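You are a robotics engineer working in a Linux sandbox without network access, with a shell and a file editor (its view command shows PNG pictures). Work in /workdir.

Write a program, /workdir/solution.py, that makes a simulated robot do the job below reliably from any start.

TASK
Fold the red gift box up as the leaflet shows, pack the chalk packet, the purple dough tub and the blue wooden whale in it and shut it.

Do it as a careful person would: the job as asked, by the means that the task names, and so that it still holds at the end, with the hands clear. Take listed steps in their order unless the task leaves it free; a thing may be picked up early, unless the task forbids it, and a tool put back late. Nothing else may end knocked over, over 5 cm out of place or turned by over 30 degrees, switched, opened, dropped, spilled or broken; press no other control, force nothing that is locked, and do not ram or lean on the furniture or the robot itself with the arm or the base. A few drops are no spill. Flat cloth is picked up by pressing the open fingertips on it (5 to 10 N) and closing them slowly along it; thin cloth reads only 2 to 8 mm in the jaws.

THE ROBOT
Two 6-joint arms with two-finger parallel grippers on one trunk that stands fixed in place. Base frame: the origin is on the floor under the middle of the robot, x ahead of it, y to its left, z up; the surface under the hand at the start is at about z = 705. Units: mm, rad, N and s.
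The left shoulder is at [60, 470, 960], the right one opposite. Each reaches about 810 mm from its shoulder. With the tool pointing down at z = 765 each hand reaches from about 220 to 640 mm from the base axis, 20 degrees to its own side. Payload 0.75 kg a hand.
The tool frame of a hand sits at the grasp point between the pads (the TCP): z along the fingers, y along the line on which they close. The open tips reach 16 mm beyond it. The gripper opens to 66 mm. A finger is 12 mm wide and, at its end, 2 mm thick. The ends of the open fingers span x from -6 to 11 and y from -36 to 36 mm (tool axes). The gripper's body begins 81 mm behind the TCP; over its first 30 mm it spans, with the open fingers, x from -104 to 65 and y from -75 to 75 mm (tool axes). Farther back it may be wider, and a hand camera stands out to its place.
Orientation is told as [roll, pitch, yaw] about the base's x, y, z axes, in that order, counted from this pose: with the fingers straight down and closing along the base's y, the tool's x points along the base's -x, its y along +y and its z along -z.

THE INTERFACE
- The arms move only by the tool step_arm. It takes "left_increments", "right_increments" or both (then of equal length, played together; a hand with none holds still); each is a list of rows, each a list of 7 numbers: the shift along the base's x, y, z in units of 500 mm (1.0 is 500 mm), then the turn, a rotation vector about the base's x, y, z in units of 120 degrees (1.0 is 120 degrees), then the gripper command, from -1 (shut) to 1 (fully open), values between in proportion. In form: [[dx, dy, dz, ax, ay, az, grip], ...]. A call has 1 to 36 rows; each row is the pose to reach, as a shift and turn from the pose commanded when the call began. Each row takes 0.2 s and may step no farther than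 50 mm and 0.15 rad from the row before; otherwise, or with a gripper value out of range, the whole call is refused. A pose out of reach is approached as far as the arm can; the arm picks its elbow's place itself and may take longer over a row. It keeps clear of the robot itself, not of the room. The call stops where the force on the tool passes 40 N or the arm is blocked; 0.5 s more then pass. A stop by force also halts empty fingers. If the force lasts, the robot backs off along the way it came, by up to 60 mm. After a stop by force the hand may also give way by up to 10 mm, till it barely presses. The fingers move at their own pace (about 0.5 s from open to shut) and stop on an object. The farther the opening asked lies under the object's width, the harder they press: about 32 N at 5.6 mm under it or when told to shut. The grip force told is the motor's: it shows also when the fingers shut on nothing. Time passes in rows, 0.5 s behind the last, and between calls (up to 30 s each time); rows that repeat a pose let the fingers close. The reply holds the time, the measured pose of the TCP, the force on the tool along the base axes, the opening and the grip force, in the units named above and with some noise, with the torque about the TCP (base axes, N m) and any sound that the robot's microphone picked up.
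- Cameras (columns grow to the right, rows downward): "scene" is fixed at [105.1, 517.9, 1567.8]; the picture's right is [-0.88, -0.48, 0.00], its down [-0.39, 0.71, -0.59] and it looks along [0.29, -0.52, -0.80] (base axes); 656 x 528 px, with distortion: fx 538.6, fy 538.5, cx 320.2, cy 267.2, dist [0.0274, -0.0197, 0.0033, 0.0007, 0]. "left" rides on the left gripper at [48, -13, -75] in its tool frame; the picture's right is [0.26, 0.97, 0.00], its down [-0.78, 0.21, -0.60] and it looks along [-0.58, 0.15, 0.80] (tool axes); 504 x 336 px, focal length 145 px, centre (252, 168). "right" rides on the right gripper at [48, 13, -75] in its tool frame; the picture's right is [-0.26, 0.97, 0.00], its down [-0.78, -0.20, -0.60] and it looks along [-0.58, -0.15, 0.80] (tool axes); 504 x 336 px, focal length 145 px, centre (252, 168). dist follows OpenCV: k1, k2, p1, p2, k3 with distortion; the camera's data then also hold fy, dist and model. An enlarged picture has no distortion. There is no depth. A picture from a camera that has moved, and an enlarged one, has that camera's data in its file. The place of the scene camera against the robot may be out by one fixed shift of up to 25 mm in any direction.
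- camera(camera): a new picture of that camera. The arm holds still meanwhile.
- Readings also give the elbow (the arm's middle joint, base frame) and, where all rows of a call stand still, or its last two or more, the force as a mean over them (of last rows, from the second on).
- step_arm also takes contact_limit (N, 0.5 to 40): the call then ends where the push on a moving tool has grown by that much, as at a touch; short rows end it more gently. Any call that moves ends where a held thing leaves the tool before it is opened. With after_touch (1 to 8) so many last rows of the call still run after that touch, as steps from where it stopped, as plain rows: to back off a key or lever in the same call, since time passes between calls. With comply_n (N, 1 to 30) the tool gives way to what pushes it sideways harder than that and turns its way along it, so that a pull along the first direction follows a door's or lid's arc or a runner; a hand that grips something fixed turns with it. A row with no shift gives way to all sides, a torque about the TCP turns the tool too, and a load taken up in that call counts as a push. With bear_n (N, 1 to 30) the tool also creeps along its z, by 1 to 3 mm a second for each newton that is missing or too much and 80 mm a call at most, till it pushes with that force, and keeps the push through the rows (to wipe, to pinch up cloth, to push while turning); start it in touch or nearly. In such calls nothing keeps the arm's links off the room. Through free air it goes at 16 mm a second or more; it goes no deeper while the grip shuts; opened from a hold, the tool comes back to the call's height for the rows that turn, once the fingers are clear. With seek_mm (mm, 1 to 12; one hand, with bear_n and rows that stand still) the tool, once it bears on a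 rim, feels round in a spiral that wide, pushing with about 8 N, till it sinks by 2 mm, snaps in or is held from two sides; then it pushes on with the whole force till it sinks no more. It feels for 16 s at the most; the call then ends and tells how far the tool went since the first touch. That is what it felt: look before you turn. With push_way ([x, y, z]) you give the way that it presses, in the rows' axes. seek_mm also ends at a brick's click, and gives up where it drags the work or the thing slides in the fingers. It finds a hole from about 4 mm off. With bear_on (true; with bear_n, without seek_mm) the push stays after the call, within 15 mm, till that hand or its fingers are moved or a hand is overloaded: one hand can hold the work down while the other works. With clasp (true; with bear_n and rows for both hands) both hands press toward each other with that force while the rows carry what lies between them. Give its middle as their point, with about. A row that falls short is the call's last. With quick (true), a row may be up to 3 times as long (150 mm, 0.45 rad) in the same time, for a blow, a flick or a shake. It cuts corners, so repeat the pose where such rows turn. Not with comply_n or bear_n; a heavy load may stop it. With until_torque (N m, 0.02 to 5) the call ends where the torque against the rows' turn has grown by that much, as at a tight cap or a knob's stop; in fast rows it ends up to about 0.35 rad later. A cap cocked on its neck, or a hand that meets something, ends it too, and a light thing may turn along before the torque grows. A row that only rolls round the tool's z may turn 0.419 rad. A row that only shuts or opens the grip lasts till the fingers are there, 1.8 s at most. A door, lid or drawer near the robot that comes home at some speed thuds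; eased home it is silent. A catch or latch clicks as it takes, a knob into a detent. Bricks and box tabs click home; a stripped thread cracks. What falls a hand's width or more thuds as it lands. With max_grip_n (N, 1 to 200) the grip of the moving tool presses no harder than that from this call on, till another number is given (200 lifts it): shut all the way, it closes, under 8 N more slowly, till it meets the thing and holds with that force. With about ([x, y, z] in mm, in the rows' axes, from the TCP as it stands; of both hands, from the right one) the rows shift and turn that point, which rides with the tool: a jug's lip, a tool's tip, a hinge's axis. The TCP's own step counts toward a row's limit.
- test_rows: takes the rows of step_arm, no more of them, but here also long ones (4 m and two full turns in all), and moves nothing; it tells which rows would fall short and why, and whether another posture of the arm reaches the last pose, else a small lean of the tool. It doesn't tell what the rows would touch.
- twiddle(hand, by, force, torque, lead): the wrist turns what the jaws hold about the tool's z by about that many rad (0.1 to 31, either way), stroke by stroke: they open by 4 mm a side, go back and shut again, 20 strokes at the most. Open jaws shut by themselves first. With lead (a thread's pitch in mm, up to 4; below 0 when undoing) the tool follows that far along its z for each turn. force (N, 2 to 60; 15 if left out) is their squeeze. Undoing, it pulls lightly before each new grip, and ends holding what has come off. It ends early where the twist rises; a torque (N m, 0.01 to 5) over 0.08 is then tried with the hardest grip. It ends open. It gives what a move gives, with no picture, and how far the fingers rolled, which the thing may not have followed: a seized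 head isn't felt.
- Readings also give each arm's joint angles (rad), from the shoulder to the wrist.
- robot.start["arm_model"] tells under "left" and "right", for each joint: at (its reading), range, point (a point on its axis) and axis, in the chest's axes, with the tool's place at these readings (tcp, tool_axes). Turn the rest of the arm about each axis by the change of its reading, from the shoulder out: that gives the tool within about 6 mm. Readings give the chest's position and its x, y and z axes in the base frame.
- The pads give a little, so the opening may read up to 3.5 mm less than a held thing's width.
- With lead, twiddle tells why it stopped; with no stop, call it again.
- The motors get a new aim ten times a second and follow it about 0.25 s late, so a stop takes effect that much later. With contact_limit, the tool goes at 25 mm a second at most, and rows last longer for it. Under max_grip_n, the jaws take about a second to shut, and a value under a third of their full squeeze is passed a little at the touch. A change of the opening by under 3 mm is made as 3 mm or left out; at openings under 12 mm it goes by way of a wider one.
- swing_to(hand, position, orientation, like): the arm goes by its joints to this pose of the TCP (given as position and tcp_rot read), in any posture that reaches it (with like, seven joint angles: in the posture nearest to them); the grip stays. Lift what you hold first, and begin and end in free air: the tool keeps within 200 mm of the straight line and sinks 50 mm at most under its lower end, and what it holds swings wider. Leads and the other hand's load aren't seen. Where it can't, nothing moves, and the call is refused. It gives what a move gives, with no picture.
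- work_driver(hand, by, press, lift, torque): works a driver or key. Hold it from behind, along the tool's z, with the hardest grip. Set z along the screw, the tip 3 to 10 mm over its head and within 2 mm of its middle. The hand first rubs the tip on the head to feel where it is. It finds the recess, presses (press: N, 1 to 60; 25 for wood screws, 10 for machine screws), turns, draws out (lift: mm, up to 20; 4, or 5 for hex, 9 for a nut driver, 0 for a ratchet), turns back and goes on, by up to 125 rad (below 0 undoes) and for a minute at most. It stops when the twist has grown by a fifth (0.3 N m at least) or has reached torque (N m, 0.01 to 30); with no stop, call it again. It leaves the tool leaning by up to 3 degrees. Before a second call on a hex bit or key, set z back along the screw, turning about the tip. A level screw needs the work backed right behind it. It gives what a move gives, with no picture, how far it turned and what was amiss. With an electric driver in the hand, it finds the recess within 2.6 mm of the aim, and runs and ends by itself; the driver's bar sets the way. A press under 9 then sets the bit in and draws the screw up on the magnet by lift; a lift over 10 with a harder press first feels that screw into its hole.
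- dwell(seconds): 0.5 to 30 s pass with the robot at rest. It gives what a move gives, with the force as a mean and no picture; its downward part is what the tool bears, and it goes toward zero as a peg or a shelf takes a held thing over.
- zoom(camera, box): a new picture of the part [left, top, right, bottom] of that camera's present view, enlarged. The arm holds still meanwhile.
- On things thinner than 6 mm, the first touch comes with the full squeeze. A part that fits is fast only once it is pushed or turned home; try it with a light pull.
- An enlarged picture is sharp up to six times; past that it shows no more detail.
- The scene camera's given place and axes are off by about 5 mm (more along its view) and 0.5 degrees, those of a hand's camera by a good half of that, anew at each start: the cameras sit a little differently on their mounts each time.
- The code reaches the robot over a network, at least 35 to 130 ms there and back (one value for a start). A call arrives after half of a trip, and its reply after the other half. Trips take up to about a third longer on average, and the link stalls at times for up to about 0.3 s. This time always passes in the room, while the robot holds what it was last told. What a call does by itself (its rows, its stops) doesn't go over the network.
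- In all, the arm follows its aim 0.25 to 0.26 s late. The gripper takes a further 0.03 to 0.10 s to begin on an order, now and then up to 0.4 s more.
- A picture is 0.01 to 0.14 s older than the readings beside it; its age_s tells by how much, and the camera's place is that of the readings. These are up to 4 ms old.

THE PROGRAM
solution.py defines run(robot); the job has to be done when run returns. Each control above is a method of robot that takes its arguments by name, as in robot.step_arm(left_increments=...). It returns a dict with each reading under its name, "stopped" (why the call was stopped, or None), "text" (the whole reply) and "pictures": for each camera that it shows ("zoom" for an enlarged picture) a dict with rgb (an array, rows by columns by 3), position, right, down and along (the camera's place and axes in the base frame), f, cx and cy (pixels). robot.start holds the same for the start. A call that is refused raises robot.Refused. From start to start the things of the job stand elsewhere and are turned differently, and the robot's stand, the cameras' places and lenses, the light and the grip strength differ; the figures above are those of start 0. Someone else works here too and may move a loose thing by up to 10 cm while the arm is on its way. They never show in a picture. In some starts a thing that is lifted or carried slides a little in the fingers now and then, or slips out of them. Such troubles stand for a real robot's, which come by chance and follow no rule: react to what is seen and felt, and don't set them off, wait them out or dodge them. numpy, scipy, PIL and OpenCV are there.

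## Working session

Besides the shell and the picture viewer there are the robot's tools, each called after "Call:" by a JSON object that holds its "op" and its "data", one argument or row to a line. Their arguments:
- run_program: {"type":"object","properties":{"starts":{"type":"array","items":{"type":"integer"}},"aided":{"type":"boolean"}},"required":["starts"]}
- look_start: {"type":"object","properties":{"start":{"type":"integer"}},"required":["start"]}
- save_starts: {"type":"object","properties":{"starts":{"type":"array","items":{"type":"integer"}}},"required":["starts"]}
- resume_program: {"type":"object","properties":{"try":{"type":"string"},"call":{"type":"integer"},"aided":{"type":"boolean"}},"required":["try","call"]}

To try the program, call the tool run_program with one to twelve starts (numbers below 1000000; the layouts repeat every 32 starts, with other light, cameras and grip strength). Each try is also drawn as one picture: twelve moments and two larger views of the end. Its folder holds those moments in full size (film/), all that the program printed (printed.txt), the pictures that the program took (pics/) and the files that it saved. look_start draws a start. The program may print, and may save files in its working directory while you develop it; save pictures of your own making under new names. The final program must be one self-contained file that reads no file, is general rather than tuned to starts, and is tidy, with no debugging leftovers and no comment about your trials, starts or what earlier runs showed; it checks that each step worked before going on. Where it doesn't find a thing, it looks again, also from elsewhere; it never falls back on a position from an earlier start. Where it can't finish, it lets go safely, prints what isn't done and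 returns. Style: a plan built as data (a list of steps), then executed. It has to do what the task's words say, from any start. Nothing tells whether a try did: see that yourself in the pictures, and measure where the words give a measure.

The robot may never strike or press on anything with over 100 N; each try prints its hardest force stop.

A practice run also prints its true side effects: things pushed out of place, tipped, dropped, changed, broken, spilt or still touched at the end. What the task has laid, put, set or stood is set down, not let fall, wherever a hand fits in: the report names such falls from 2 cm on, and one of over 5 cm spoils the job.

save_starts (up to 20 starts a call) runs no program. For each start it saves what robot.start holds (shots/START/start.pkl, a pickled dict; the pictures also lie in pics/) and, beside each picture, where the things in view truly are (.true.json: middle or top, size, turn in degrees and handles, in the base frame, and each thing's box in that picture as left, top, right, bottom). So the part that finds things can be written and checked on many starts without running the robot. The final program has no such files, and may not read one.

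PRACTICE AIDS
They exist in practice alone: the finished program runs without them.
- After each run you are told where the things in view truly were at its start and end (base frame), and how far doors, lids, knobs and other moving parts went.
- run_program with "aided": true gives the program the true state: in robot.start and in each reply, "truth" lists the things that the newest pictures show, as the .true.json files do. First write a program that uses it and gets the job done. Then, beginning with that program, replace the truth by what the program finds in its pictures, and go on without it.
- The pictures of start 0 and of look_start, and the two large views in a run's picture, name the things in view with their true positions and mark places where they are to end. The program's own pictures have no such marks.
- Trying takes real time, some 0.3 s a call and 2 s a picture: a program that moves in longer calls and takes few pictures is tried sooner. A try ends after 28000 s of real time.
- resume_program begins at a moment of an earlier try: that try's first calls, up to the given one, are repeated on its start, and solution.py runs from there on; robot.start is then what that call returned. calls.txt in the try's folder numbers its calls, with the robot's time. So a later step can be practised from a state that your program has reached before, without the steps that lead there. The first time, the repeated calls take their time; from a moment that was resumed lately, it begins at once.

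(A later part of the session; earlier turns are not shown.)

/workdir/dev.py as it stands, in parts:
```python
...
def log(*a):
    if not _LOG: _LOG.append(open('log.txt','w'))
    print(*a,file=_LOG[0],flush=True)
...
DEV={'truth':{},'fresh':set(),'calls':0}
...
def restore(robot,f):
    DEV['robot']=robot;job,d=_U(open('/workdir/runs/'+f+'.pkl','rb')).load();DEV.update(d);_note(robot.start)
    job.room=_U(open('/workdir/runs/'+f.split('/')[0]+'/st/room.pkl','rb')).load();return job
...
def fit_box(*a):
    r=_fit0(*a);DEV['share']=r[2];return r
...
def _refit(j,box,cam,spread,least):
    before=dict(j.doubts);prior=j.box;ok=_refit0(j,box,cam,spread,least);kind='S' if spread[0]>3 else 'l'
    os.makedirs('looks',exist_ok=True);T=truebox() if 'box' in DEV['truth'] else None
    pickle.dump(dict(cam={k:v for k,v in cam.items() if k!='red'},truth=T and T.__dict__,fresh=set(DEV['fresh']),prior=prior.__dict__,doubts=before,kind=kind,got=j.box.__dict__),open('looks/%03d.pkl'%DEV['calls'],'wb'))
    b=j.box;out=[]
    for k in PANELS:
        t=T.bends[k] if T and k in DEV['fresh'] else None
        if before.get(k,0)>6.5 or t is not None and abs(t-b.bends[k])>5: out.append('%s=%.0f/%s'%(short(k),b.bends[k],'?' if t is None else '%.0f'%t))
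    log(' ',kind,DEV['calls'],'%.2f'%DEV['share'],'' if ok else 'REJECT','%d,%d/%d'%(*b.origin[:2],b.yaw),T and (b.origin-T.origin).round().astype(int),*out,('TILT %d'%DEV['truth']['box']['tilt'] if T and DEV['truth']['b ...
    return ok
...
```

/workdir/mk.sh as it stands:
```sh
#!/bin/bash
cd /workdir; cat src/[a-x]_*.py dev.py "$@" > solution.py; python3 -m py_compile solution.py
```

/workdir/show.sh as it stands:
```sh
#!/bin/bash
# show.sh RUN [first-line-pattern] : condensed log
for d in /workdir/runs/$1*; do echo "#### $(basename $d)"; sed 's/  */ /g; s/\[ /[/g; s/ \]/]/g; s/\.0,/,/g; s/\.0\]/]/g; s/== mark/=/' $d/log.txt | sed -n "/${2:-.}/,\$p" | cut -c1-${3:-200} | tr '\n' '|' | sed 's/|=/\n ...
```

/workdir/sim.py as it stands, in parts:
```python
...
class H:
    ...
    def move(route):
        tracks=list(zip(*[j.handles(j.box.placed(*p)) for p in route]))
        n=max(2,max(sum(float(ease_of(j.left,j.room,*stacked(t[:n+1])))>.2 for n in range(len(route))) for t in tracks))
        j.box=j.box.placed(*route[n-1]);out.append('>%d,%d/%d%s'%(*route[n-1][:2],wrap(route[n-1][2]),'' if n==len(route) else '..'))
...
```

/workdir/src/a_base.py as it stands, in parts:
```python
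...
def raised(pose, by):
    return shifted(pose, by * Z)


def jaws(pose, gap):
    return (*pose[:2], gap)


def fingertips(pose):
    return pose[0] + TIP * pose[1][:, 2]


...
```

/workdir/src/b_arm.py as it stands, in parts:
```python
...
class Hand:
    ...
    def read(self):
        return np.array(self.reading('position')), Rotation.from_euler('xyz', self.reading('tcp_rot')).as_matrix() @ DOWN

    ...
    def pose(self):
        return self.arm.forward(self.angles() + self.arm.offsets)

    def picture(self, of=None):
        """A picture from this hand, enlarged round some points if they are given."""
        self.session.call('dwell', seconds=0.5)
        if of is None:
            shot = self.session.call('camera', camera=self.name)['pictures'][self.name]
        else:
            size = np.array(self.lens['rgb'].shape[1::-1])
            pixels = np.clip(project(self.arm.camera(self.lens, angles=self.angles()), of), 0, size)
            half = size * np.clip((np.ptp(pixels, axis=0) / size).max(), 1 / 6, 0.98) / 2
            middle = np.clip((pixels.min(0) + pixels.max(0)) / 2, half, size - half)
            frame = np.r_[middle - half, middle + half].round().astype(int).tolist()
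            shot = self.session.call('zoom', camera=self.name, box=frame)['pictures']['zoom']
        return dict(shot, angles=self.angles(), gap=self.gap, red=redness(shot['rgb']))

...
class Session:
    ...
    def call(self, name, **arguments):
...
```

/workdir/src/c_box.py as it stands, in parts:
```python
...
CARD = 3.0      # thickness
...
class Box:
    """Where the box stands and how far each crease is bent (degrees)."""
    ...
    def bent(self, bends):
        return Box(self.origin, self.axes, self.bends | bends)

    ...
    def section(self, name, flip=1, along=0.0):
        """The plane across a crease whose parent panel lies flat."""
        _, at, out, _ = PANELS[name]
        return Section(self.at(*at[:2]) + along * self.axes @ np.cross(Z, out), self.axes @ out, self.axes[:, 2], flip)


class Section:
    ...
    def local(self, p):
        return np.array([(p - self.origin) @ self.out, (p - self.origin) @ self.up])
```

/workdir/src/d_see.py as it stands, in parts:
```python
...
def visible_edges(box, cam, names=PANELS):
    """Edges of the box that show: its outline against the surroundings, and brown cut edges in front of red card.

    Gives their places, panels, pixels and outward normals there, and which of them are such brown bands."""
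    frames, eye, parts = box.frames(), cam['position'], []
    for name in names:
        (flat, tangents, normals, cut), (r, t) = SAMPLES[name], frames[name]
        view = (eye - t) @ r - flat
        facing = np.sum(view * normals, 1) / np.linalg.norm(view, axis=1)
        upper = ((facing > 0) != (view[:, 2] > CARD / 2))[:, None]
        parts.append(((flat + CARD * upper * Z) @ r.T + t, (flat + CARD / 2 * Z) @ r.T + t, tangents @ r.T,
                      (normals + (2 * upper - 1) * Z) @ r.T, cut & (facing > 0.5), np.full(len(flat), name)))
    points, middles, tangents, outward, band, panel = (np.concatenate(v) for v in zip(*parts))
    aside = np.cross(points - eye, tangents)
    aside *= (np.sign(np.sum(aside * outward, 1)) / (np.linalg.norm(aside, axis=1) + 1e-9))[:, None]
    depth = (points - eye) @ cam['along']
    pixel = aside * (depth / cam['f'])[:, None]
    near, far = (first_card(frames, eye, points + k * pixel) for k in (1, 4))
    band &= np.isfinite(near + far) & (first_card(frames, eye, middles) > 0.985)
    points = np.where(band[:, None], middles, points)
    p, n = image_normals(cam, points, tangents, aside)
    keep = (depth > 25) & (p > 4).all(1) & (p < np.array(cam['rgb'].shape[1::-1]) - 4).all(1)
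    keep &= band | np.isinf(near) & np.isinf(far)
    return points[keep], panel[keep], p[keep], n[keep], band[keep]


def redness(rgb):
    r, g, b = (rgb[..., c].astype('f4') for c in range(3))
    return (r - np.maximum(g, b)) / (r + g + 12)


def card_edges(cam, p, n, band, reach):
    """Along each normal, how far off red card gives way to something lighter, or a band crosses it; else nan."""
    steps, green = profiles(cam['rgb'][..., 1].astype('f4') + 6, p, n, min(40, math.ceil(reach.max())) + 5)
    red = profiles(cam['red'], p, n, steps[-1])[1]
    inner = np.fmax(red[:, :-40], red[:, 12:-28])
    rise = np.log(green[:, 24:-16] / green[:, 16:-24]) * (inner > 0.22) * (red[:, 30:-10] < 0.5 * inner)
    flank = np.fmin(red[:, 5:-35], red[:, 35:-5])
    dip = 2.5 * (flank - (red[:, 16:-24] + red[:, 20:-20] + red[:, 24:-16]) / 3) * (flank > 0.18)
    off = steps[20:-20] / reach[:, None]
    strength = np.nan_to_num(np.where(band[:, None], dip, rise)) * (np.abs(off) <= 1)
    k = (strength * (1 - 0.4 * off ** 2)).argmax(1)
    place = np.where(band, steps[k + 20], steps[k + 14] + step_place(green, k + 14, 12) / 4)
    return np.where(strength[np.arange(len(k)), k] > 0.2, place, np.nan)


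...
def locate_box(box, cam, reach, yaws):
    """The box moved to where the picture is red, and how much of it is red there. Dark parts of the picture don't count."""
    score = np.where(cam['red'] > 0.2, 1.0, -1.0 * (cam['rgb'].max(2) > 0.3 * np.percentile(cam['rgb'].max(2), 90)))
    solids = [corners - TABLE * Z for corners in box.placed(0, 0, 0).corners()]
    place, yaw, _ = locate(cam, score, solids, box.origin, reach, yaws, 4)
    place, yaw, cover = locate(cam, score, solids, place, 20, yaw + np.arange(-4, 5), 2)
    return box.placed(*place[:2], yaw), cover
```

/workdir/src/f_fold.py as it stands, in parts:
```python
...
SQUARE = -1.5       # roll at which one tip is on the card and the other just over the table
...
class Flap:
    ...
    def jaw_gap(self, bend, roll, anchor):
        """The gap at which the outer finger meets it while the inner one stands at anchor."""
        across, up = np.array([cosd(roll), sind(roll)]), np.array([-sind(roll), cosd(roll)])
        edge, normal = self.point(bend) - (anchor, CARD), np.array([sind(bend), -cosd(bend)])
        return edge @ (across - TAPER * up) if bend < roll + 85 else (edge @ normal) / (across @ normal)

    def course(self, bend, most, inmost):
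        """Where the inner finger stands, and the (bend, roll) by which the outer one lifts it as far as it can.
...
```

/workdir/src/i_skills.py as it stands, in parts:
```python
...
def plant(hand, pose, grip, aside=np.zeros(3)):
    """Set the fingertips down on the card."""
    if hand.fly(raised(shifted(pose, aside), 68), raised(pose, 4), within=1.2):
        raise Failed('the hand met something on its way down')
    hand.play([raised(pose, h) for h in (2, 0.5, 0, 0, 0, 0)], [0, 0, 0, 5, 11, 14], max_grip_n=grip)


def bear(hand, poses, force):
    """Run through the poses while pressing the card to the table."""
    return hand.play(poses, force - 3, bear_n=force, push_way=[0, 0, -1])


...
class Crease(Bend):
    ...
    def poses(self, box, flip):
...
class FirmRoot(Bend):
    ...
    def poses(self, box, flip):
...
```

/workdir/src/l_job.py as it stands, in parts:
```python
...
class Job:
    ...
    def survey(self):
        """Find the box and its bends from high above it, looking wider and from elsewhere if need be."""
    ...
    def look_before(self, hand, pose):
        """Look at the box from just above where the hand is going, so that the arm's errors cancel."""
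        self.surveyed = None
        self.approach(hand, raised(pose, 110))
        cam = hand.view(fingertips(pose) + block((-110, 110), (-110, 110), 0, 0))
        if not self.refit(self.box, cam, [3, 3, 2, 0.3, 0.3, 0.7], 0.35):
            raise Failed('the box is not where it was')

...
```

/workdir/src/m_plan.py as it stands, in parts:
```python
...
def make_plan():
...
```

```bash
cd /workdir && ./show.sh 065 . 260 | tr '|' '\n' | grep -v '^ *[Sl] ' | head -60; ./show.sh 063_start29 . 200 | tail -8; ls runs/065_start29/pics | tail -5; ls
```

```text
#### 065_start29
-2.4 6 21 
 [-16.1 4.4] [42. 2.1] 6.2 
 [-15.9 4.4] [36. 15.3] 1.8 1.7 True
-3.3 11 21 
 [-11.5 4.8] [42.6 2.6] 4.5 
 [-11.4 4.8] [39.2 16.3] 0.1 1.8 True
-4.2 11 21 
 [-8.4 4.4] [44.2 1.6] 1.0 
 [-8.6 4.7] [41.4 16.8] 0.1 0.5 True
-2.4 18 30 
 [-14.7 4.1] [42.1 2.] 11.3 
 [-14.6 4.5] [36.1 15.4] 0.1 2.9 True
-3.3 18 30 
 [-10. 4.2] [42.9 1.9] 1.9 
 [-9.9 4.6] [40. 15.8] 0.0 5.1 True
-3.3 7 21 
 [-10.8 4.6] [42.1 2.2] 0.1 
 [-11. 4.9] [37.7 15.6] 0.1 2.7 True
-3.3 11 30 
 [-11.3 4.4] [42. 1.9] 3.0 
 [-11. 4.3] [38.8 15.5] 0.0 5.1 True
-2.4 11 21 
 [-13.4 4.6] [41.2 2.7] 6.0 
 [-13.4 4.5] [37.3 15.6] 0.0 3.6 True

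= 238 6 fold the wall top t485| try -1 ease 1.9 0.0 45.0| l 241 0.94 447,312/-5 [2 -7 0] | S 250 0.83 448,309/-5 [3 -9 0] wt=-7/? iw=7/? | try -1 ease 1.9 0.0 45.0| l 253 0.92 448,312/-5 [3 -7 -1] wt=-4/2 iw=7/-1 | S 264 0.83 446,310/-6 [3 -9 0] wt=-4/? iw=14/? | try -1 ease 1.9 11.0 68.0| l 267 0.93 446,312/-5 [3 -7 -1] wt=-0/9 iw=17/3 | S 277 0.82 447,310/-6 [3 -9 0] wt=7/? iw=40/? 
= 277 7 fold the wall top t561| try -1 ease 2.0| l 280 0.86 446,311/-6 [3 -8 0] wt=-2/15 iw=32/8 | S 290 0.83 447,312/-6 [3 -10 0] wt=53/? rs=78/73 
= 290 8 fold the front wall t588| try -1 ease 2.3 1.0 43.0| l 293 0.87 447,313/-6 [3 -8 0] wt=52/64 iw=29/11 rs=78/73 | S 302 0.84 446,311/-6 [3 -9 0] fw=15/? wt=52/? iw=28/11 | try -1 ease 2.0 16.0 70.0| l 306 0.87 446,313/-5 [3 -8 0] fw=12/14 wt=50/64 iw=32/11 | S 317 0.83 446,312/-5 [3 -10 0] fw=30/? wt=51/? iw=31/11 | try -1 ease 2.0 31.0 92.0| l 321 0.17 REJECT 446,312/-5 [3 -9 0] fw=30/29 wt=51/64 iw=31/11 | MISHAP 321 the box is not where it was| S 326 0.83 446,312/-5 [3 -9 0] fw=29/? wt=52/? iw=31/11 | try -1 ease 2.0 30.0 92.0| l 330 0.24 REJECT 446,312/-5 [3 -9 0] fw=29/29 wt=52/64 iw=31/11 | MISHAP 330 the box is not where it was| S 335 0.83 446,312/-5 [3 -10 0] fw=31/? wt=51/? iw=29/11 | try -1 ease 1.7 32.0 92.0| l 339 0.11 REJECT 446,312/-5 [3 -10 0] fw=31/29 wt=51/64 iw=29/11 | MISHAP 339 the box is not where it was| S 344 0.82 446,312/-5 [3 -10 0] fw=33/? wt=45/? iw=30/11 | try -1 ease 1.2 34.0 92.0| l 348 0.51 447,316/-5 [4 -6 -1] fw=29/29 wt=48/64 iw=28/11 | S 358 0.76 445,310/-5 [3 -10 1] fw=47/? wt=70/56 iw=19/10 
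= 358 9 fold the right side t682| try 1 ease 1.6 77.0 97.0| l 362 0.33 REJECT 445,310/-5 [3 -10 0] wt=70/56 iw=19/10 | MISHAP 362 the box is not where it was| S 367 0.80 445,310/-5 [3 -9 1] wt=72/56 iw=16/10 
= 367 10 fold the left side t692| try -1 ease 2.9 77.0 97.0| l 371 0.71 446,311/-5 [3 -8 0] wt=72/56 iw=16/10 | S 382 0.70 449,309/-5 [2 -10 1] wt=65/56 iw=12/10 rfe=73/75 ls=87/83 lfe=80/80 lbe=76/78 
= 382 11 roll the front wall over the ears t714| try -1 ease 1.0| l 386 0.71 451,314/-5 [5 -5 1] fw=40/46 wt=60/56 iw=12/10 rfe=67/75 | call 398 step_arm row 4 the held thing left the tool; C=M | call 400 step_arm row 3 the held thing left the tool; C=M | call 408 step_arm None ['heard: click, click']| S 414 0.79 455,338/-5 [2 -9 0] 
= 414 12 click the tabs of the front wall home t760
= 414 13 fold the right lid wing t760| try -1 ease 0.9 0.0 57.0| l 417 0.78 458,340/-5 [6 -7 1] | S 427 0.80 456,337/-5 [3 -8 0] wt=75/81 iw=101/98 rlw=2/1 | try -1 ease 1.0 2.0 59.0| l 430 0.77 460,339/-5 [6 -7 1] wt=75/? iw=101/? rfe=89/90 lfe=89/? | S 440 0.81 458,337/-5 [2 -9 -2] wt=22/81 iw=112/98 rfe=80/? rlw=4/0 lfe=79/? | try -1 ease 1.0 4.0 61.0| l 443 0.77 461,339/-5 [5 -7 1] iw=112/? rfe=80/90 | S 454 0.80 459,338/-5 [3 -9 0] wt=25/82 iw=130/98 rlw=6/4 | try -1 ease 1.1 6.0 63.0| l 457 0.77 463,339/-5 [6 -7 1] wt=25/? iw=130/? rfe=80/90 | S 468 0.80 463,338/-6 [3 -9 0] wt=26/82 iw=140/98 rlw=7/4 | try -1 ease 1.2 7.0 64.0| l 471 0.74 467,340/-5 [6 -7 1] wt=26/? iw=140/? rfe=81/90 | S 482 0.82 465,338/-6 [2 -9 -1] wt=27/82 iw=142/98 rlw=7/4 | try -1 ease 1.2 7.0 64.0| l 485 0.74 469,339/-6 [6 -8 1] wt=27/? iw=142/? rfe=81/90 | S 496 0.81 471,339/-6 [2 -9 -1] wt=27/82 iw=145/98 rlw=8/5 | try -1 ease 1.1 8.0 65.0| l 499 0.72 474,341/-6 [6 -7 1] wt=27/? iw=145/? rfe=81/90 | call 503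 step_arm row 31 the held thing left the tool; C=M | S 509 0.81 470,338/-6 [3 -9 0] wt=27/82 iw=149/98 rlw=24/22 |FAILED it has not worked in several tries|fw=90 iw=98 lbe=78 ls=89 rbe=76 rlw=22 rs=90 wt=82 @467,348,707 y-6 t0|
577_zoom.png
580_zoom.json
580_zoom.png
587_left.json
587_left.png
__pycache__
d62.py
dev.py
e1.py
e10.py
e2.py
e3.py
e4.py
e5.py
e6.py
e7.py
e8.py
e9.py
fing.py
fit0.py
fit1.py
kin.py
last.sh
lay.py
lib0.py
lib1.py
mk.sh
mont.py
off.py
old_cal.py
pics
r.py
rcal.pkl
runs
shots
show.sh
sim.py
solution.py
src
src_v1
start0
t.py
t2.py
tab.py
util.py
v
```

```bash
cd /workdir && cat > r.py <<'E'
def run(robot):
    j=restore(robot,'063_start29/st/414');h=j.left
    st=make_plan()[13];flip=-1;j.doubts={}
    def tips(sec):
        p,r=h.pose();t=fingertips((p,r));y=r[:,1]*sec.flip*h.gap/2;return sec.local(t-y),sec.local(t+y)
    for r0,grip,push,under,drag,skip in[(-2.2,14,30,25,0,1),(-2.2,14,30,25,12,1),(-2.2,22,30,25,12,1),(-2.2,10,30,25,12,1),(-2.2,14,30,25,12,2),(-2.2,14,21,25,12,1),(-1.5,14,30,25,12,1),(-2.8,14,30,25,12,1)]:
        j.survey();j.look_before(h,st.poses(j.box,flip)[0]);sec=j.box.section(st.panel,flip);a,course=st.flap.course(0,24,-30)
        g=st.flap.jaw_gap(0,SQUARE,a)
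        P=[jaws(sec.pose(a-d*drag,CARD,r0,max(g,t)),t) for t,d in((66,0),(66,0),(g,0),(g-8,.2),(g-under,.4),(g-under,.6))]
        plant(h,P[0],grip,14*sec.out)
        Q=[];C=course[skip::skip]+course[-1:]
        for i,(b,r) in enumerate(C):
            g=st.flap.jaw_gap(b,r,a);Q+=[jaws(sec.pose(a-drag*(.6+.4*(i+1)/len(C)),CARD,r-.5,g),g-under)]
        s=bear(h,P+Q,push);j.session.call('camera',camera='left');log(r0,grip,push,under,drag,skip,':',a.round(),*tips(sec),h.squeeze,'wing',DEV['truth']['right lid wing']['now'],'right lid wing' in DEV['fresh'],s)
        gap=h.gap;bear(h,[jaws(q,gap+3) for q in Q[::-1]],12);h.move(jaws(raised(h.pose(),3),66),(None,),raised(P[0],60))
E
./mk.sh r.py
```

```text
(no output)
```

Call:
{"op": "resume_program", "data": {
  "try": "063_start29",
  "call": 414,
  "aided": true
}}

```text
start 29: the program ran to its end; ended at 928 s after 117 calls; force stops 0; side effects: none; picture: runs/066_start29/film.png
truly, at the start (base frame, mm): red gift box middle [504.0, 307.0, 706.0], turned -6.0 degrees; chalk packet middle [495.0, -142.0, 720.0], turned -67.0 degrees; red gift box inside top [504.0, 309.0, 708.0], turned -6.0 degrees; purple dough tub middle [417.0, -179.0, 725.0], turned -72.0 degrees; blue wooden whale middle [333.0, -190.0, 720.0], turned -80.0 degrees; red gift box left front ear middle [376.0, 218.0, 706.0], turned to -0.0 degrees (shut 90.0, open 0.0); red gift box left side middle [387.0, 320.0, 706.0], turned to 0.0 degrees (shut 90.0, open 0.0); red gift box front wall middle [493.0, 205.0, 706.0], turned to -0.0 degrees (shut 90.0, open 0.0); red gift box wall top middle [490.0, 177.0, 706.0], turned to -0.0 degrees (shut 90.0, open 0.0); tray of presents middle [414.0, -169.0, 712.0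], turned -72.0 degrees; red gift box inner wall middle [487.0, 148.0, 706.0], turned to -0.0 degrees (shut 90.0, open 0.0); red gift box left back ear middle [398.0, 421.0, 706.0], turned to 0.0 degrees (shut 90.0, open 0.0); red gift box right front ear middle [609.0, 193.0, 706.0], turned to -0.0 degrees (shut 90.0, open 0.0); red gift box back wall middle [515.0, 409.0, 706.0], turned to -0.0 degrees (shut 90.0, open 0.0); red gift box right side middle [620.0, 295.0, 706.0], turned to 0.0 degrees (shut 90.0, open 0.0); left birch drawer middle [431.0, 194.0, 591.0], slid to 0.0 (shut 0.0, open 304.0)
truly, at the end (base frame, mm): red gift box middle [390.0, 333.0, 707.0], turned 4.0 degrees; chalk packet middle [495.0, -142.0, 720.0], turned -67.0 degrees; red gift box inside top [390.0, 334.0, 708.0], turned 4.0 degrees; purple dough tub middle [417.0, -179.0, 725.0], turned -72.0 degrees; blue wooden whale middle [333.0, -190.0, 720.0], turned -80.0 degrees; red gift box right lid wing middle [481.0, 542.0, 711.0], turned to 14.8 degrees (shut 90.0, open 0.0); red gift box lid middle [376.0, 531.0, 706.0], turned to 0.0 degrees (shut 90.0, open 0.0); red gift box right back ear middle [448.0, 417.0, 732.0], turned to 75.7 degrees (shut 90.0, open 0.0); red gift box lid flap middle [369.0, 624.0, 707.0], turned to 0.6 degrees (shut 90.0, open 0.0); red gift box back wall middle [383.0, 435.0, 707.0], turned to -0.0 degrees (shut 90.0, open 0.0); red gift box right side middle [481.0, 339.0, 732.0], turned to 89.8 degrees (shut 90.0, open 0.0); red gift box left back ear middle [320.0, 407.0, 733.0], turned to 78.0 degrees (shut 90.0, open 0.0); red gift box left lid wing middle [270.0, 527.0, 707.0], turned to 1.0 degrees (shut 90.0, open 0.0); red gift box left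 side middle [298.0, 326.0, 732.0], turned to 88.8 degrees (shut 90.0, open 0.0); red gift box inner wall middle [395.0, 263.0, 733.0], turned to 97.6 degrees (shut 90.0, open 0.0); red gift box wall top middle [395.0, 259.0, 758.0], turned to 81.5 degrees (shut 90.0, open 0.0)
truly, parts that move: red gift box left front ear turns from 90 (shut) to 0 (open) degrees: -0 at the start, -0 to 89.6 on the way, 89.6 at the end; red gift box left side turns from 90 (shut) to 0 (open) degrees: 0 at the start, 0 to 88.8 on the way, 88.8 at the end; red gift box front wall turns from 90 (shut) to 0 (open) degrees: -0 at the start, -0 to 89.5 on the way, 89.5 at the end; red gift box wall top turns from 90 (shut) to 0 (open) degrees: -0 at the start, -0 to 81.5 on the way, 81.5 at the end; red gift box inner wall turns from 90 (shut) to 0 (open) degrees: -0 at the start, -0 to 97.7 on the way, 97.6 at the end; red gift box left back ear turns from 90 (shut) to 0 (open) degrees: 0 at the start, 0 to 78.2 on the way, 78 at the end; red gift box right front ear turns from 90 (shut) to 0 (open) degrees: -0 at the start, -0 to -0 on the way, -0 at the end; red gift box back wall turns from 90 (shut) to 0 (open) degrees: -0 at the start, -0.5 to -0 on the way, -0 at the end
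```

```bash
cd /workdir && grep -v '^ *[Sl] ' runs/066_start29/log.txt | sed 's/  */ /g'
```

```text
-2.2 14 30 25 0 1 : -19.0 [-9.8 4.4] [25.4 13.4] 0.1 wing 0.5 True None
-2.2 14 30 25 12 1 : -19.0 [-19.7 5. ] [34.9 21.2] 12.6 wing 26.2 True None
-2.2 22 30 25 12 1 : -19.0 [-9.3 4.5] [30.6 16.6] 12.9 wing 30.1 True None
-2.2 10 30 25 12 1 : -19.0 [-18. 4.2] [34.8 19.4] 9.2 wing 34.2 True None
-2.2 14 30 25 12 2 : -19.0 [-19.4 4.3] [29.7 18.6] 8.7 wing 33.5 True None
-2.2 14 21 25 12 1 : -19.0 [-18.2 4.4] [19. 14.7] 13.2 wing 33.3 True None
-1.5 14 30 25 12 1 : -19.0 [-16.5 4.8] [28.8 18.1] 8.1 wing 32.2 True None
-2.8 14 30 25 12 1 : -19.0 [-18. 4.8] [23.7 16.4] 7.4 wing 35.5 True None
```

```bash
cd /workdir && cat off.py | head -40; cat > lk.py <<'E'
import pickle,glob,sys
exec(''.join(open(f).read() for f in sorted(glob.glob('/workdir/src/[a-x]_*.py'))))
np.set_printoptions(precision=1,suppress=True,linewidth=200)
def short(k): return ''.join(w[0] for w in k.split())
def mkbox(d): return d and Box(d['origin'],d['axes'],d['bends'])
def load(f):
    d=pickle.load(open(f,'rb'));d['cam']['red']=redness(d['cam']['rgb'])
    for k in('truth','prior','got'): d[k]=mkbox(d[k])
    return d
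def draw(cam,box,k=1.5,gamma=0.7):
    im=cv2.resize(((cam['rgb']/255.)**gamma*255).astype('u1'),None,fx=k,fy=k,interpolation=cv2.INTER_CUBIC)
    _,_,p,n,band=visible_edges(box,cam);off=card_edges(cam,p,n,band,np.full(len(p),4.0))
    for q,o,b in zip(p,off,band): cv2.circle(im,tuple(int(v) for v in q*k),1,(0,255,0) if abs(o)<1.5 else (255,255,0) if np.isfinite(o) else (0,128,255),-1)
    return im
def save(ims,cols,f='/workdir/v/m.png'):
    h=max(i.shape[0] for i in ims);w=max(i.shape[1] for i in ims)
    ims=[np.pad(i,((0,h-i.shape[0]),(0,w-i.shape[1]),(0,0))) for i in ims];ims+=[ims[0]*0]*(-len(ims)%cols)
    cv2.imwrite(f,np.vstack([np.hstack(ims[i:i+cols]) for i in range(0,len(ims),cols)])[...,::-1])
E
cat > t.py <<'E'
from lk import *
ims=[]
for n in (317,321,339,362):
    d=load('runs/063_start29/looks/%d.pkl'%n);print(n,d['cam']['rgb'].shape,d['cam']['f'],{short(k):round(v) for k,v in d['doubts'].items()})
    b,c,s=fit_box(d['prior'] if d['kind']=='l' else d['got'],d['cam'],[3,3,2,.3,.3,.7],d['doubts']);print(s,b.origin-d['truth'].origin,{short(k):(round(b.bends[k]),round(d['truth'].bends[k])) for k in d['doubts']})
    ims+=[draw(d['cam'],b,756/d['cam']['rgb'].shape[1])]
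save(ims,2)
E
python3 t.py
```

```text
import pickle,glob,sys,time
for f in sorted(glob.glob('/workdir/src/[a-x]_*.py')): exec(open(f).read())
np.set_printoptions(precision=1,suppress=True,linewidth=200)
log=print
def ld(f): return pickle.load(open(f,'rb'))
def start(s): return ld(f'/workdir/shots/{s}/start.pkl')
def save(f,im): cv2.imwrite(f,np.ascontiguousarray(im[...,::-1]) if im.ndim==3 else im)
def gam(im,g=1.6): return (255*(im/255.)**(1/g)).astype('u1')
def grid(ims,cols):
    H=max(i.shape[0] for i in ims);W=max(i.shape[1] for i in ims);out=np.zeros((H*((len(ims)+cols-1)//cols),W*cols,3),'u1')
    for k,i in enumerate(ims): out[k//cols*H:k//cols*H+i.shape[0],k%cols*W:k%cols*W+i.shape[1]]=i
    return out
def overlay(box,cam,k=2):
    im=cv2.resize(gam(cam['rgb']),None,fx=k,fy=k,interpolation=cv2.INTER_CUBIC)
    P,pan,p,n,band=visible_edges(box,cam)
    if len(p):
        off=card_edges(dict(cam,red=redness(cam['rgb'])),p,n,band,np.full(len(p),3.))
        for u,o in zip(p*k,off): cv2.circle(im,tuple(int(v) for v in u),1,(0,255,0) if abs(o)<1.5 else (255,255,0) if o==o else (0,0,255),-1)
    return im
def tb(l): d=l['truth'];return Box(d['origin'],d['axes'],d['bends'])
317 (336, 504, 3) 290.3 {'rs': 3, 'ls': 2, 'rfe': 2, 'lfe': 2, 'rbe': 5, 'lbe': 4, 'wt': 8, 'iw': 8, 'fw': 15}
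0.8236842105263158 [ 3.  -9.7 -0.1] {'rs': (75, 74), 'ls': (77, 74), 'rfe': (73, 73), 'lfe': (70, 71), 'rbe': (76, 76), 'lbe': (76, 78), 'wt': (51, 64), 'iw': (30, 11), 'fw': (30, 29)}
321 (336, 504, 3) 272.9 {'rs': 2, 'ls': 2, 'rfe': 3, 'lfe': 2, 'rbe': 3, 'lbe': 2, 'wt': 10, 'iw': 10, 'fw': 9}
0.17197452229299362 [ 4.9 -5.5 -0.5] {'rs': (75, 74), 'ls': (77, 74), 'rfe': (71, 73), 'lfe': (68, 71), 'rbe': (76, 76), 'lbe': (76, 78), 'wt': (49, 64), 'iw': (29, 11), 'fw': (28, 29)}
339 (336, 504, 3) 271.4 {'rs': 2, 'ls': 2, 'rfe': 3, 'lfe': 2, 'rbe': 2, 'lbe': 2, 'wt': 12, 'iw': 12, 'fw': 9}
0.1111111111111111 [ 5.1 -6.  -0.4] {'rs': (76, 74), 'ls': (77, 74), 'rfe': (71, 73), 'lfe': (68, 71), 'rbe': (75, 76), 'lbe': (76, 78), 'wt': (52, 64), 'iw': (25, 11), 'fw': (29, 29)}
362 (336, 504, 3) 266.9 {'rs': 2, 'ls': 2, 'rfe': 4, 'lfe': 3, 'rbe': 3, 'lbe': 2, 'wt': 5, 'iw': 6, 'fw': 3}
0.3333333333333333 [ 2.1 -9.2 -1.4] {'rs': (77, 76), 'ls': (77, 73), 'rfe': (74, 76), 'lfe': (69, 73), 'rbe': (76, 76), 'lbe': (76, 78), 'wt': (71, 56), 'iw': (20, 10), 'fw': (48, 49)}
```

View /workdir/v/m.png

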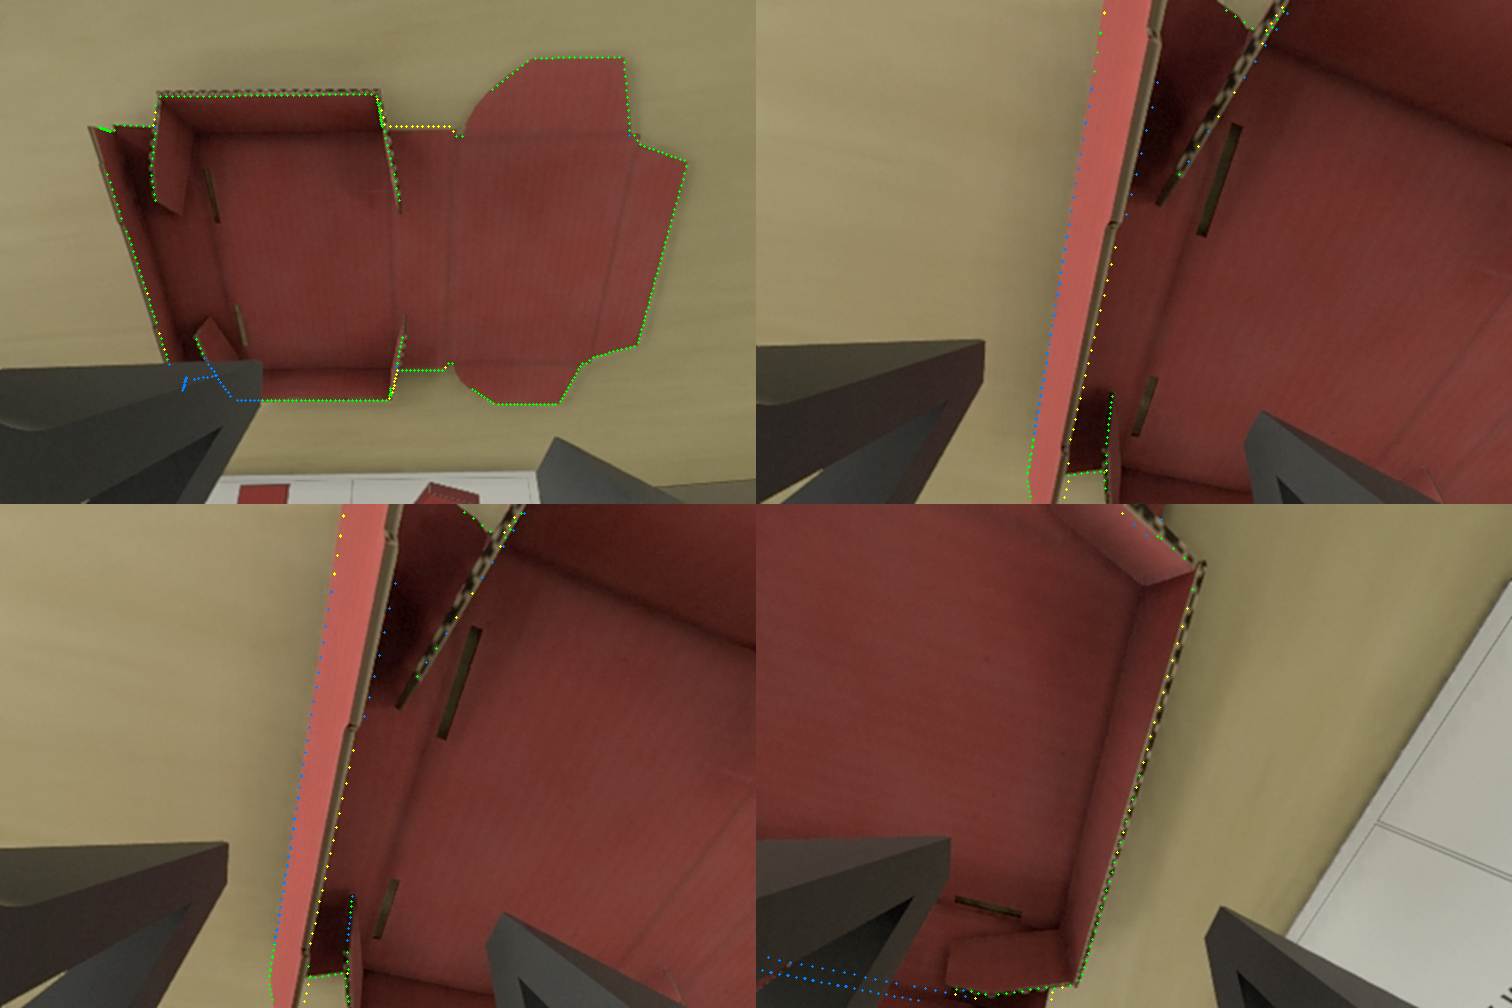

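```bash
cd /workdir && python3 - <<'E'
import re
p='src/d_see.py';s=open(p).read()
s=s.replace("""    keep &= band | np.isinf(near) & np.isinf(far)
""","""    keep &= band | np.isinf(near) & np.isinf(far)
    keep[keep] = ~cam['dark'][p[keep, 1].astype(int), p[keep, 0].astype(int)]
""")
s=s.replace("""def card_edges(""","""def dark_parts(rgb):
    \"\"\"The larger dark and colourless patches of a picture, such as the fingers.\"\"\"
    dark = (rgb.max(2) < 0.5 * np.percentile(rgb.max(2), 90)) & (redness(rgb) < 0.15)
    return binary_opening(dark, np.ones((9, 9)))


def card_edges(""")
s=s.replace("""    score = np.where(cam['red'] > 0.2, 1.0, -1.0 * (cam['rgb'].max(2) > 0.3 * np.percentile(cam['rgb'].max(2), 90)))
""","""    score = np.where(cam['red'] > 0.2, 1.0, -1.0 * ~cam['dark'])
""")
open(p,'w').write(s)
p='src/b_arm.py';s=open(p).read()
s=s.replace("red=redness(shot['rgb']))","red=redness(shot['rgb']), dark=dark_parts(shot['rgb']))")
open(p,'w').write(s)
p='lk.py';s=open(p).read()
s=s.replace("d['cam']['red']=redness(d['cam']['rgb'])","d['cam']['red']=redness(d['cam']['rgb']);d['cam']['dark']=dark_parts(d['cam']['rgb'])")
open(p,'w').write(s)
p='dev.py';s=open(p).read()
s=s.replace("if k!='red'}","if k not in('red','dark')}")
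open(p,'w').write(s)
E
cat > t.py <<'E'
from lk import *
def small(cam,k):
    rgb=cv2.resize(cam['rgb'],None,fx=k,fy=k,interpolation=cv2.INTER_AREA)
    return dict(cam,rgb=rgb,f=cam['f']*k,cx=cam['cx']*k,cy=cam['cy']*k,red=redness(rgb),dark=dark_parts(rgb))
for f in sorted(glob.glob('runs/063_start29/looks/*.pkl'))[:]:
    d=load(f)
    if d['kind']!='l' or int(f[-7:-4])>445: continue
    out=[f[-7:-4]]
    for k in (1,0.5):
        b,c,s=fit_box(d['prior'],small(d['cam'],k),[3,3,2,.3,.3,.7],d['doubts'])
        out+=['| %.2f'%s,(b.origin-d['truth'].origin).round(),*['%s=%.0f/%.0f'%(short(k),b.bends[k],d['truth'].bends[k]) for k in d['doubts'] if k in d['fresh'] and abs(b.bends[k]-d['truth'].bends[k])>4]]
    print(*out)
E
python3 t.py | sed 's/  */ /g'
```

```text
062 | 0.74 [ 3. -8. 0.] | 0.89 [ 3. -7. 0.]
075 | 0.86 [ 2. -8. -0.] | 0.95 [ 2. -9. -0.]
089 | 0.40 [ 2. -9. -0.] | 0.91 [ 3. -9. 0.]
103 | 0.54 [ 3. -9. -0.] | 0.65 [ 3. -9. -0.]
115 | 0.86 [-1. -8. -0.] rs=20/34 | 0.98 [-0. -8. -0.] rs=20/34
126 | 0.94 [ 2. -9. -0.] | 1.00 [ 2. -9. -0.]
141 | 0.89 [ 5. -9. -0.] | 0.96 [ 4. -9. -0.]
152 | 0.85 [ 4. -9. -0.] rs=92/88 | 0.98 [ 4. -9. -0.] rs=92/88
166 | 0.90 [ 4. -9. -0.] | 1.00 [ 4. -9. -0.]
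181 | 0.57 [ 3. -10. 0.] | 0.62 [ 3. -10. -0.]
196 | 0.91 [ 3. -8. -1.] rfe=79/73 | 0.95 [ 3. -8. -1.] rfe=79/73
211 | 0.64 [ 3. -9. 0.] | 0.59 [ 4. -9. -0.]
227 | 0.78 [ 4. -10. 1.] | 0.76 [-0. -7. 1.] ls=83/75
241 | 0.94 [ 2. -7. -0.] | 0.95 [ 2. -7. -0.]
253 | 0.92 [ 3. -7. -1.] wt=-4/2 iw=7/-1 | 0.96 [ 2. -7. -1.] wt=-5/2 iw=9/-1
267 | 0.93 [ 3. -7. -1.] wt=-0/9 iw=17/3 | 0.96 [ 2. -7. -1.] wt=-1/9 iw=18/3
280 | 0.86 [ 3. -8. -0.] rs=77/72 wt=-2/15 iw=32/8 | 0.92 [ 3. -8. -0.] rs=77/72 wt=-3/15 iw=34/8
293 | 0.87 [ 3. -8. -0.] rs=78/73 wt=52/64 iw=29/11 | 0.95 [ 3. -8. -0.] rs=78/73 wt=52/64 iw=29/11
306 | 0.87 [ 3. -8. 0.] wt=50/64 iw=32/11 | 0.97 [ 3. -8. 0.] wt=52/64 iw=31/11
321 | 0.17 [ 5. -6. -0.] wt=49/64 iw=29/11 | 0.78 [ 3. -5. -0.] wt=35/64 iw=16/11 fw=54/29
330 | 0.24 [ 5. -6. -0.] wt=50/64 iw=28/11 | 0.80 [ 3. -5. -0.] wt=35/64 iw=16/11 fw=54/29
339 | 0.11 [ 5. -6. -0.] wt=52/64 iw=25/11 | 0.65 [ 4. -9. -0.]
348 | 0.51 [ 4. -6. -1.] wt=48/64 iw=28/11 | 0.61 [ 4. -8. -0.]
362 | 0.49 [ 2. -9. -1.] lfe=69/73 wt=71/56 iw=20/10 | 0.77 [ 1. -7. -0.] rfe=71/76 lfe=69/73 wt=70/56 iw=19/10
371 | 0.71 [ 3. -8. -0.] rs=80/76 rfe=71/76 wt=72/56 iw=16/10 | 0.91 [ 3. -6. 0.] rfe=71/76 wt=72/56 iw=16/10
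386 | 0.71 [ 5. -5. 1.] rs=81/76 rfe=67/75 wt=60/56 fw=40/46 | 0.89 [ 5. -5. 1.] rs=80/76 rfe=67/75 wt=61/56 fw=40/46
417 | 0.86 [ 6. -7. 1.] ls=93/89 | 0.93 [ 6. -7. 1.] ls=93/89
430 | 0.87 [ 6. -7. 1.] ls=93/89 | 0.92 [ 6. -7. 1.] ls=93/89
443 | 0.85 [ 5. -7. 1.] ls=93/89 rfe=80/90 | 0.96 [ 5. -7. 1.] ls=93/89 rfe=80/90
```

```bash
cd /workdir && cat > t.py <<'E'
from lk import *
ims=[]
for n in (280,293,306,348):
    d=load('runs/063_start29/looks/%d.pkl'%n)
    b=d['got'].bent({k:d['truth'].bends[k] for k in('wall top','inner wall','front wall')})
    ims+=[draw(d['cam'],b,756/d['cam']['rgb'].shape[1])]
save(ims,2)
E
python3 t.py; python3 - <<'E'
import json,glob
f=sorted(glob.glob('/workdir/shots/29/pics/*scene*.true.json'))
print(f)
for t in json.load(open(f[0])) if f else []:
    if isinstance(t,dict) and ('wall' in t['name']): print({k:v for k,v in t.items() if k not in('box',)})
E
```

```text
['/workdir/shots/29/pics/000_scene.true.json']
```

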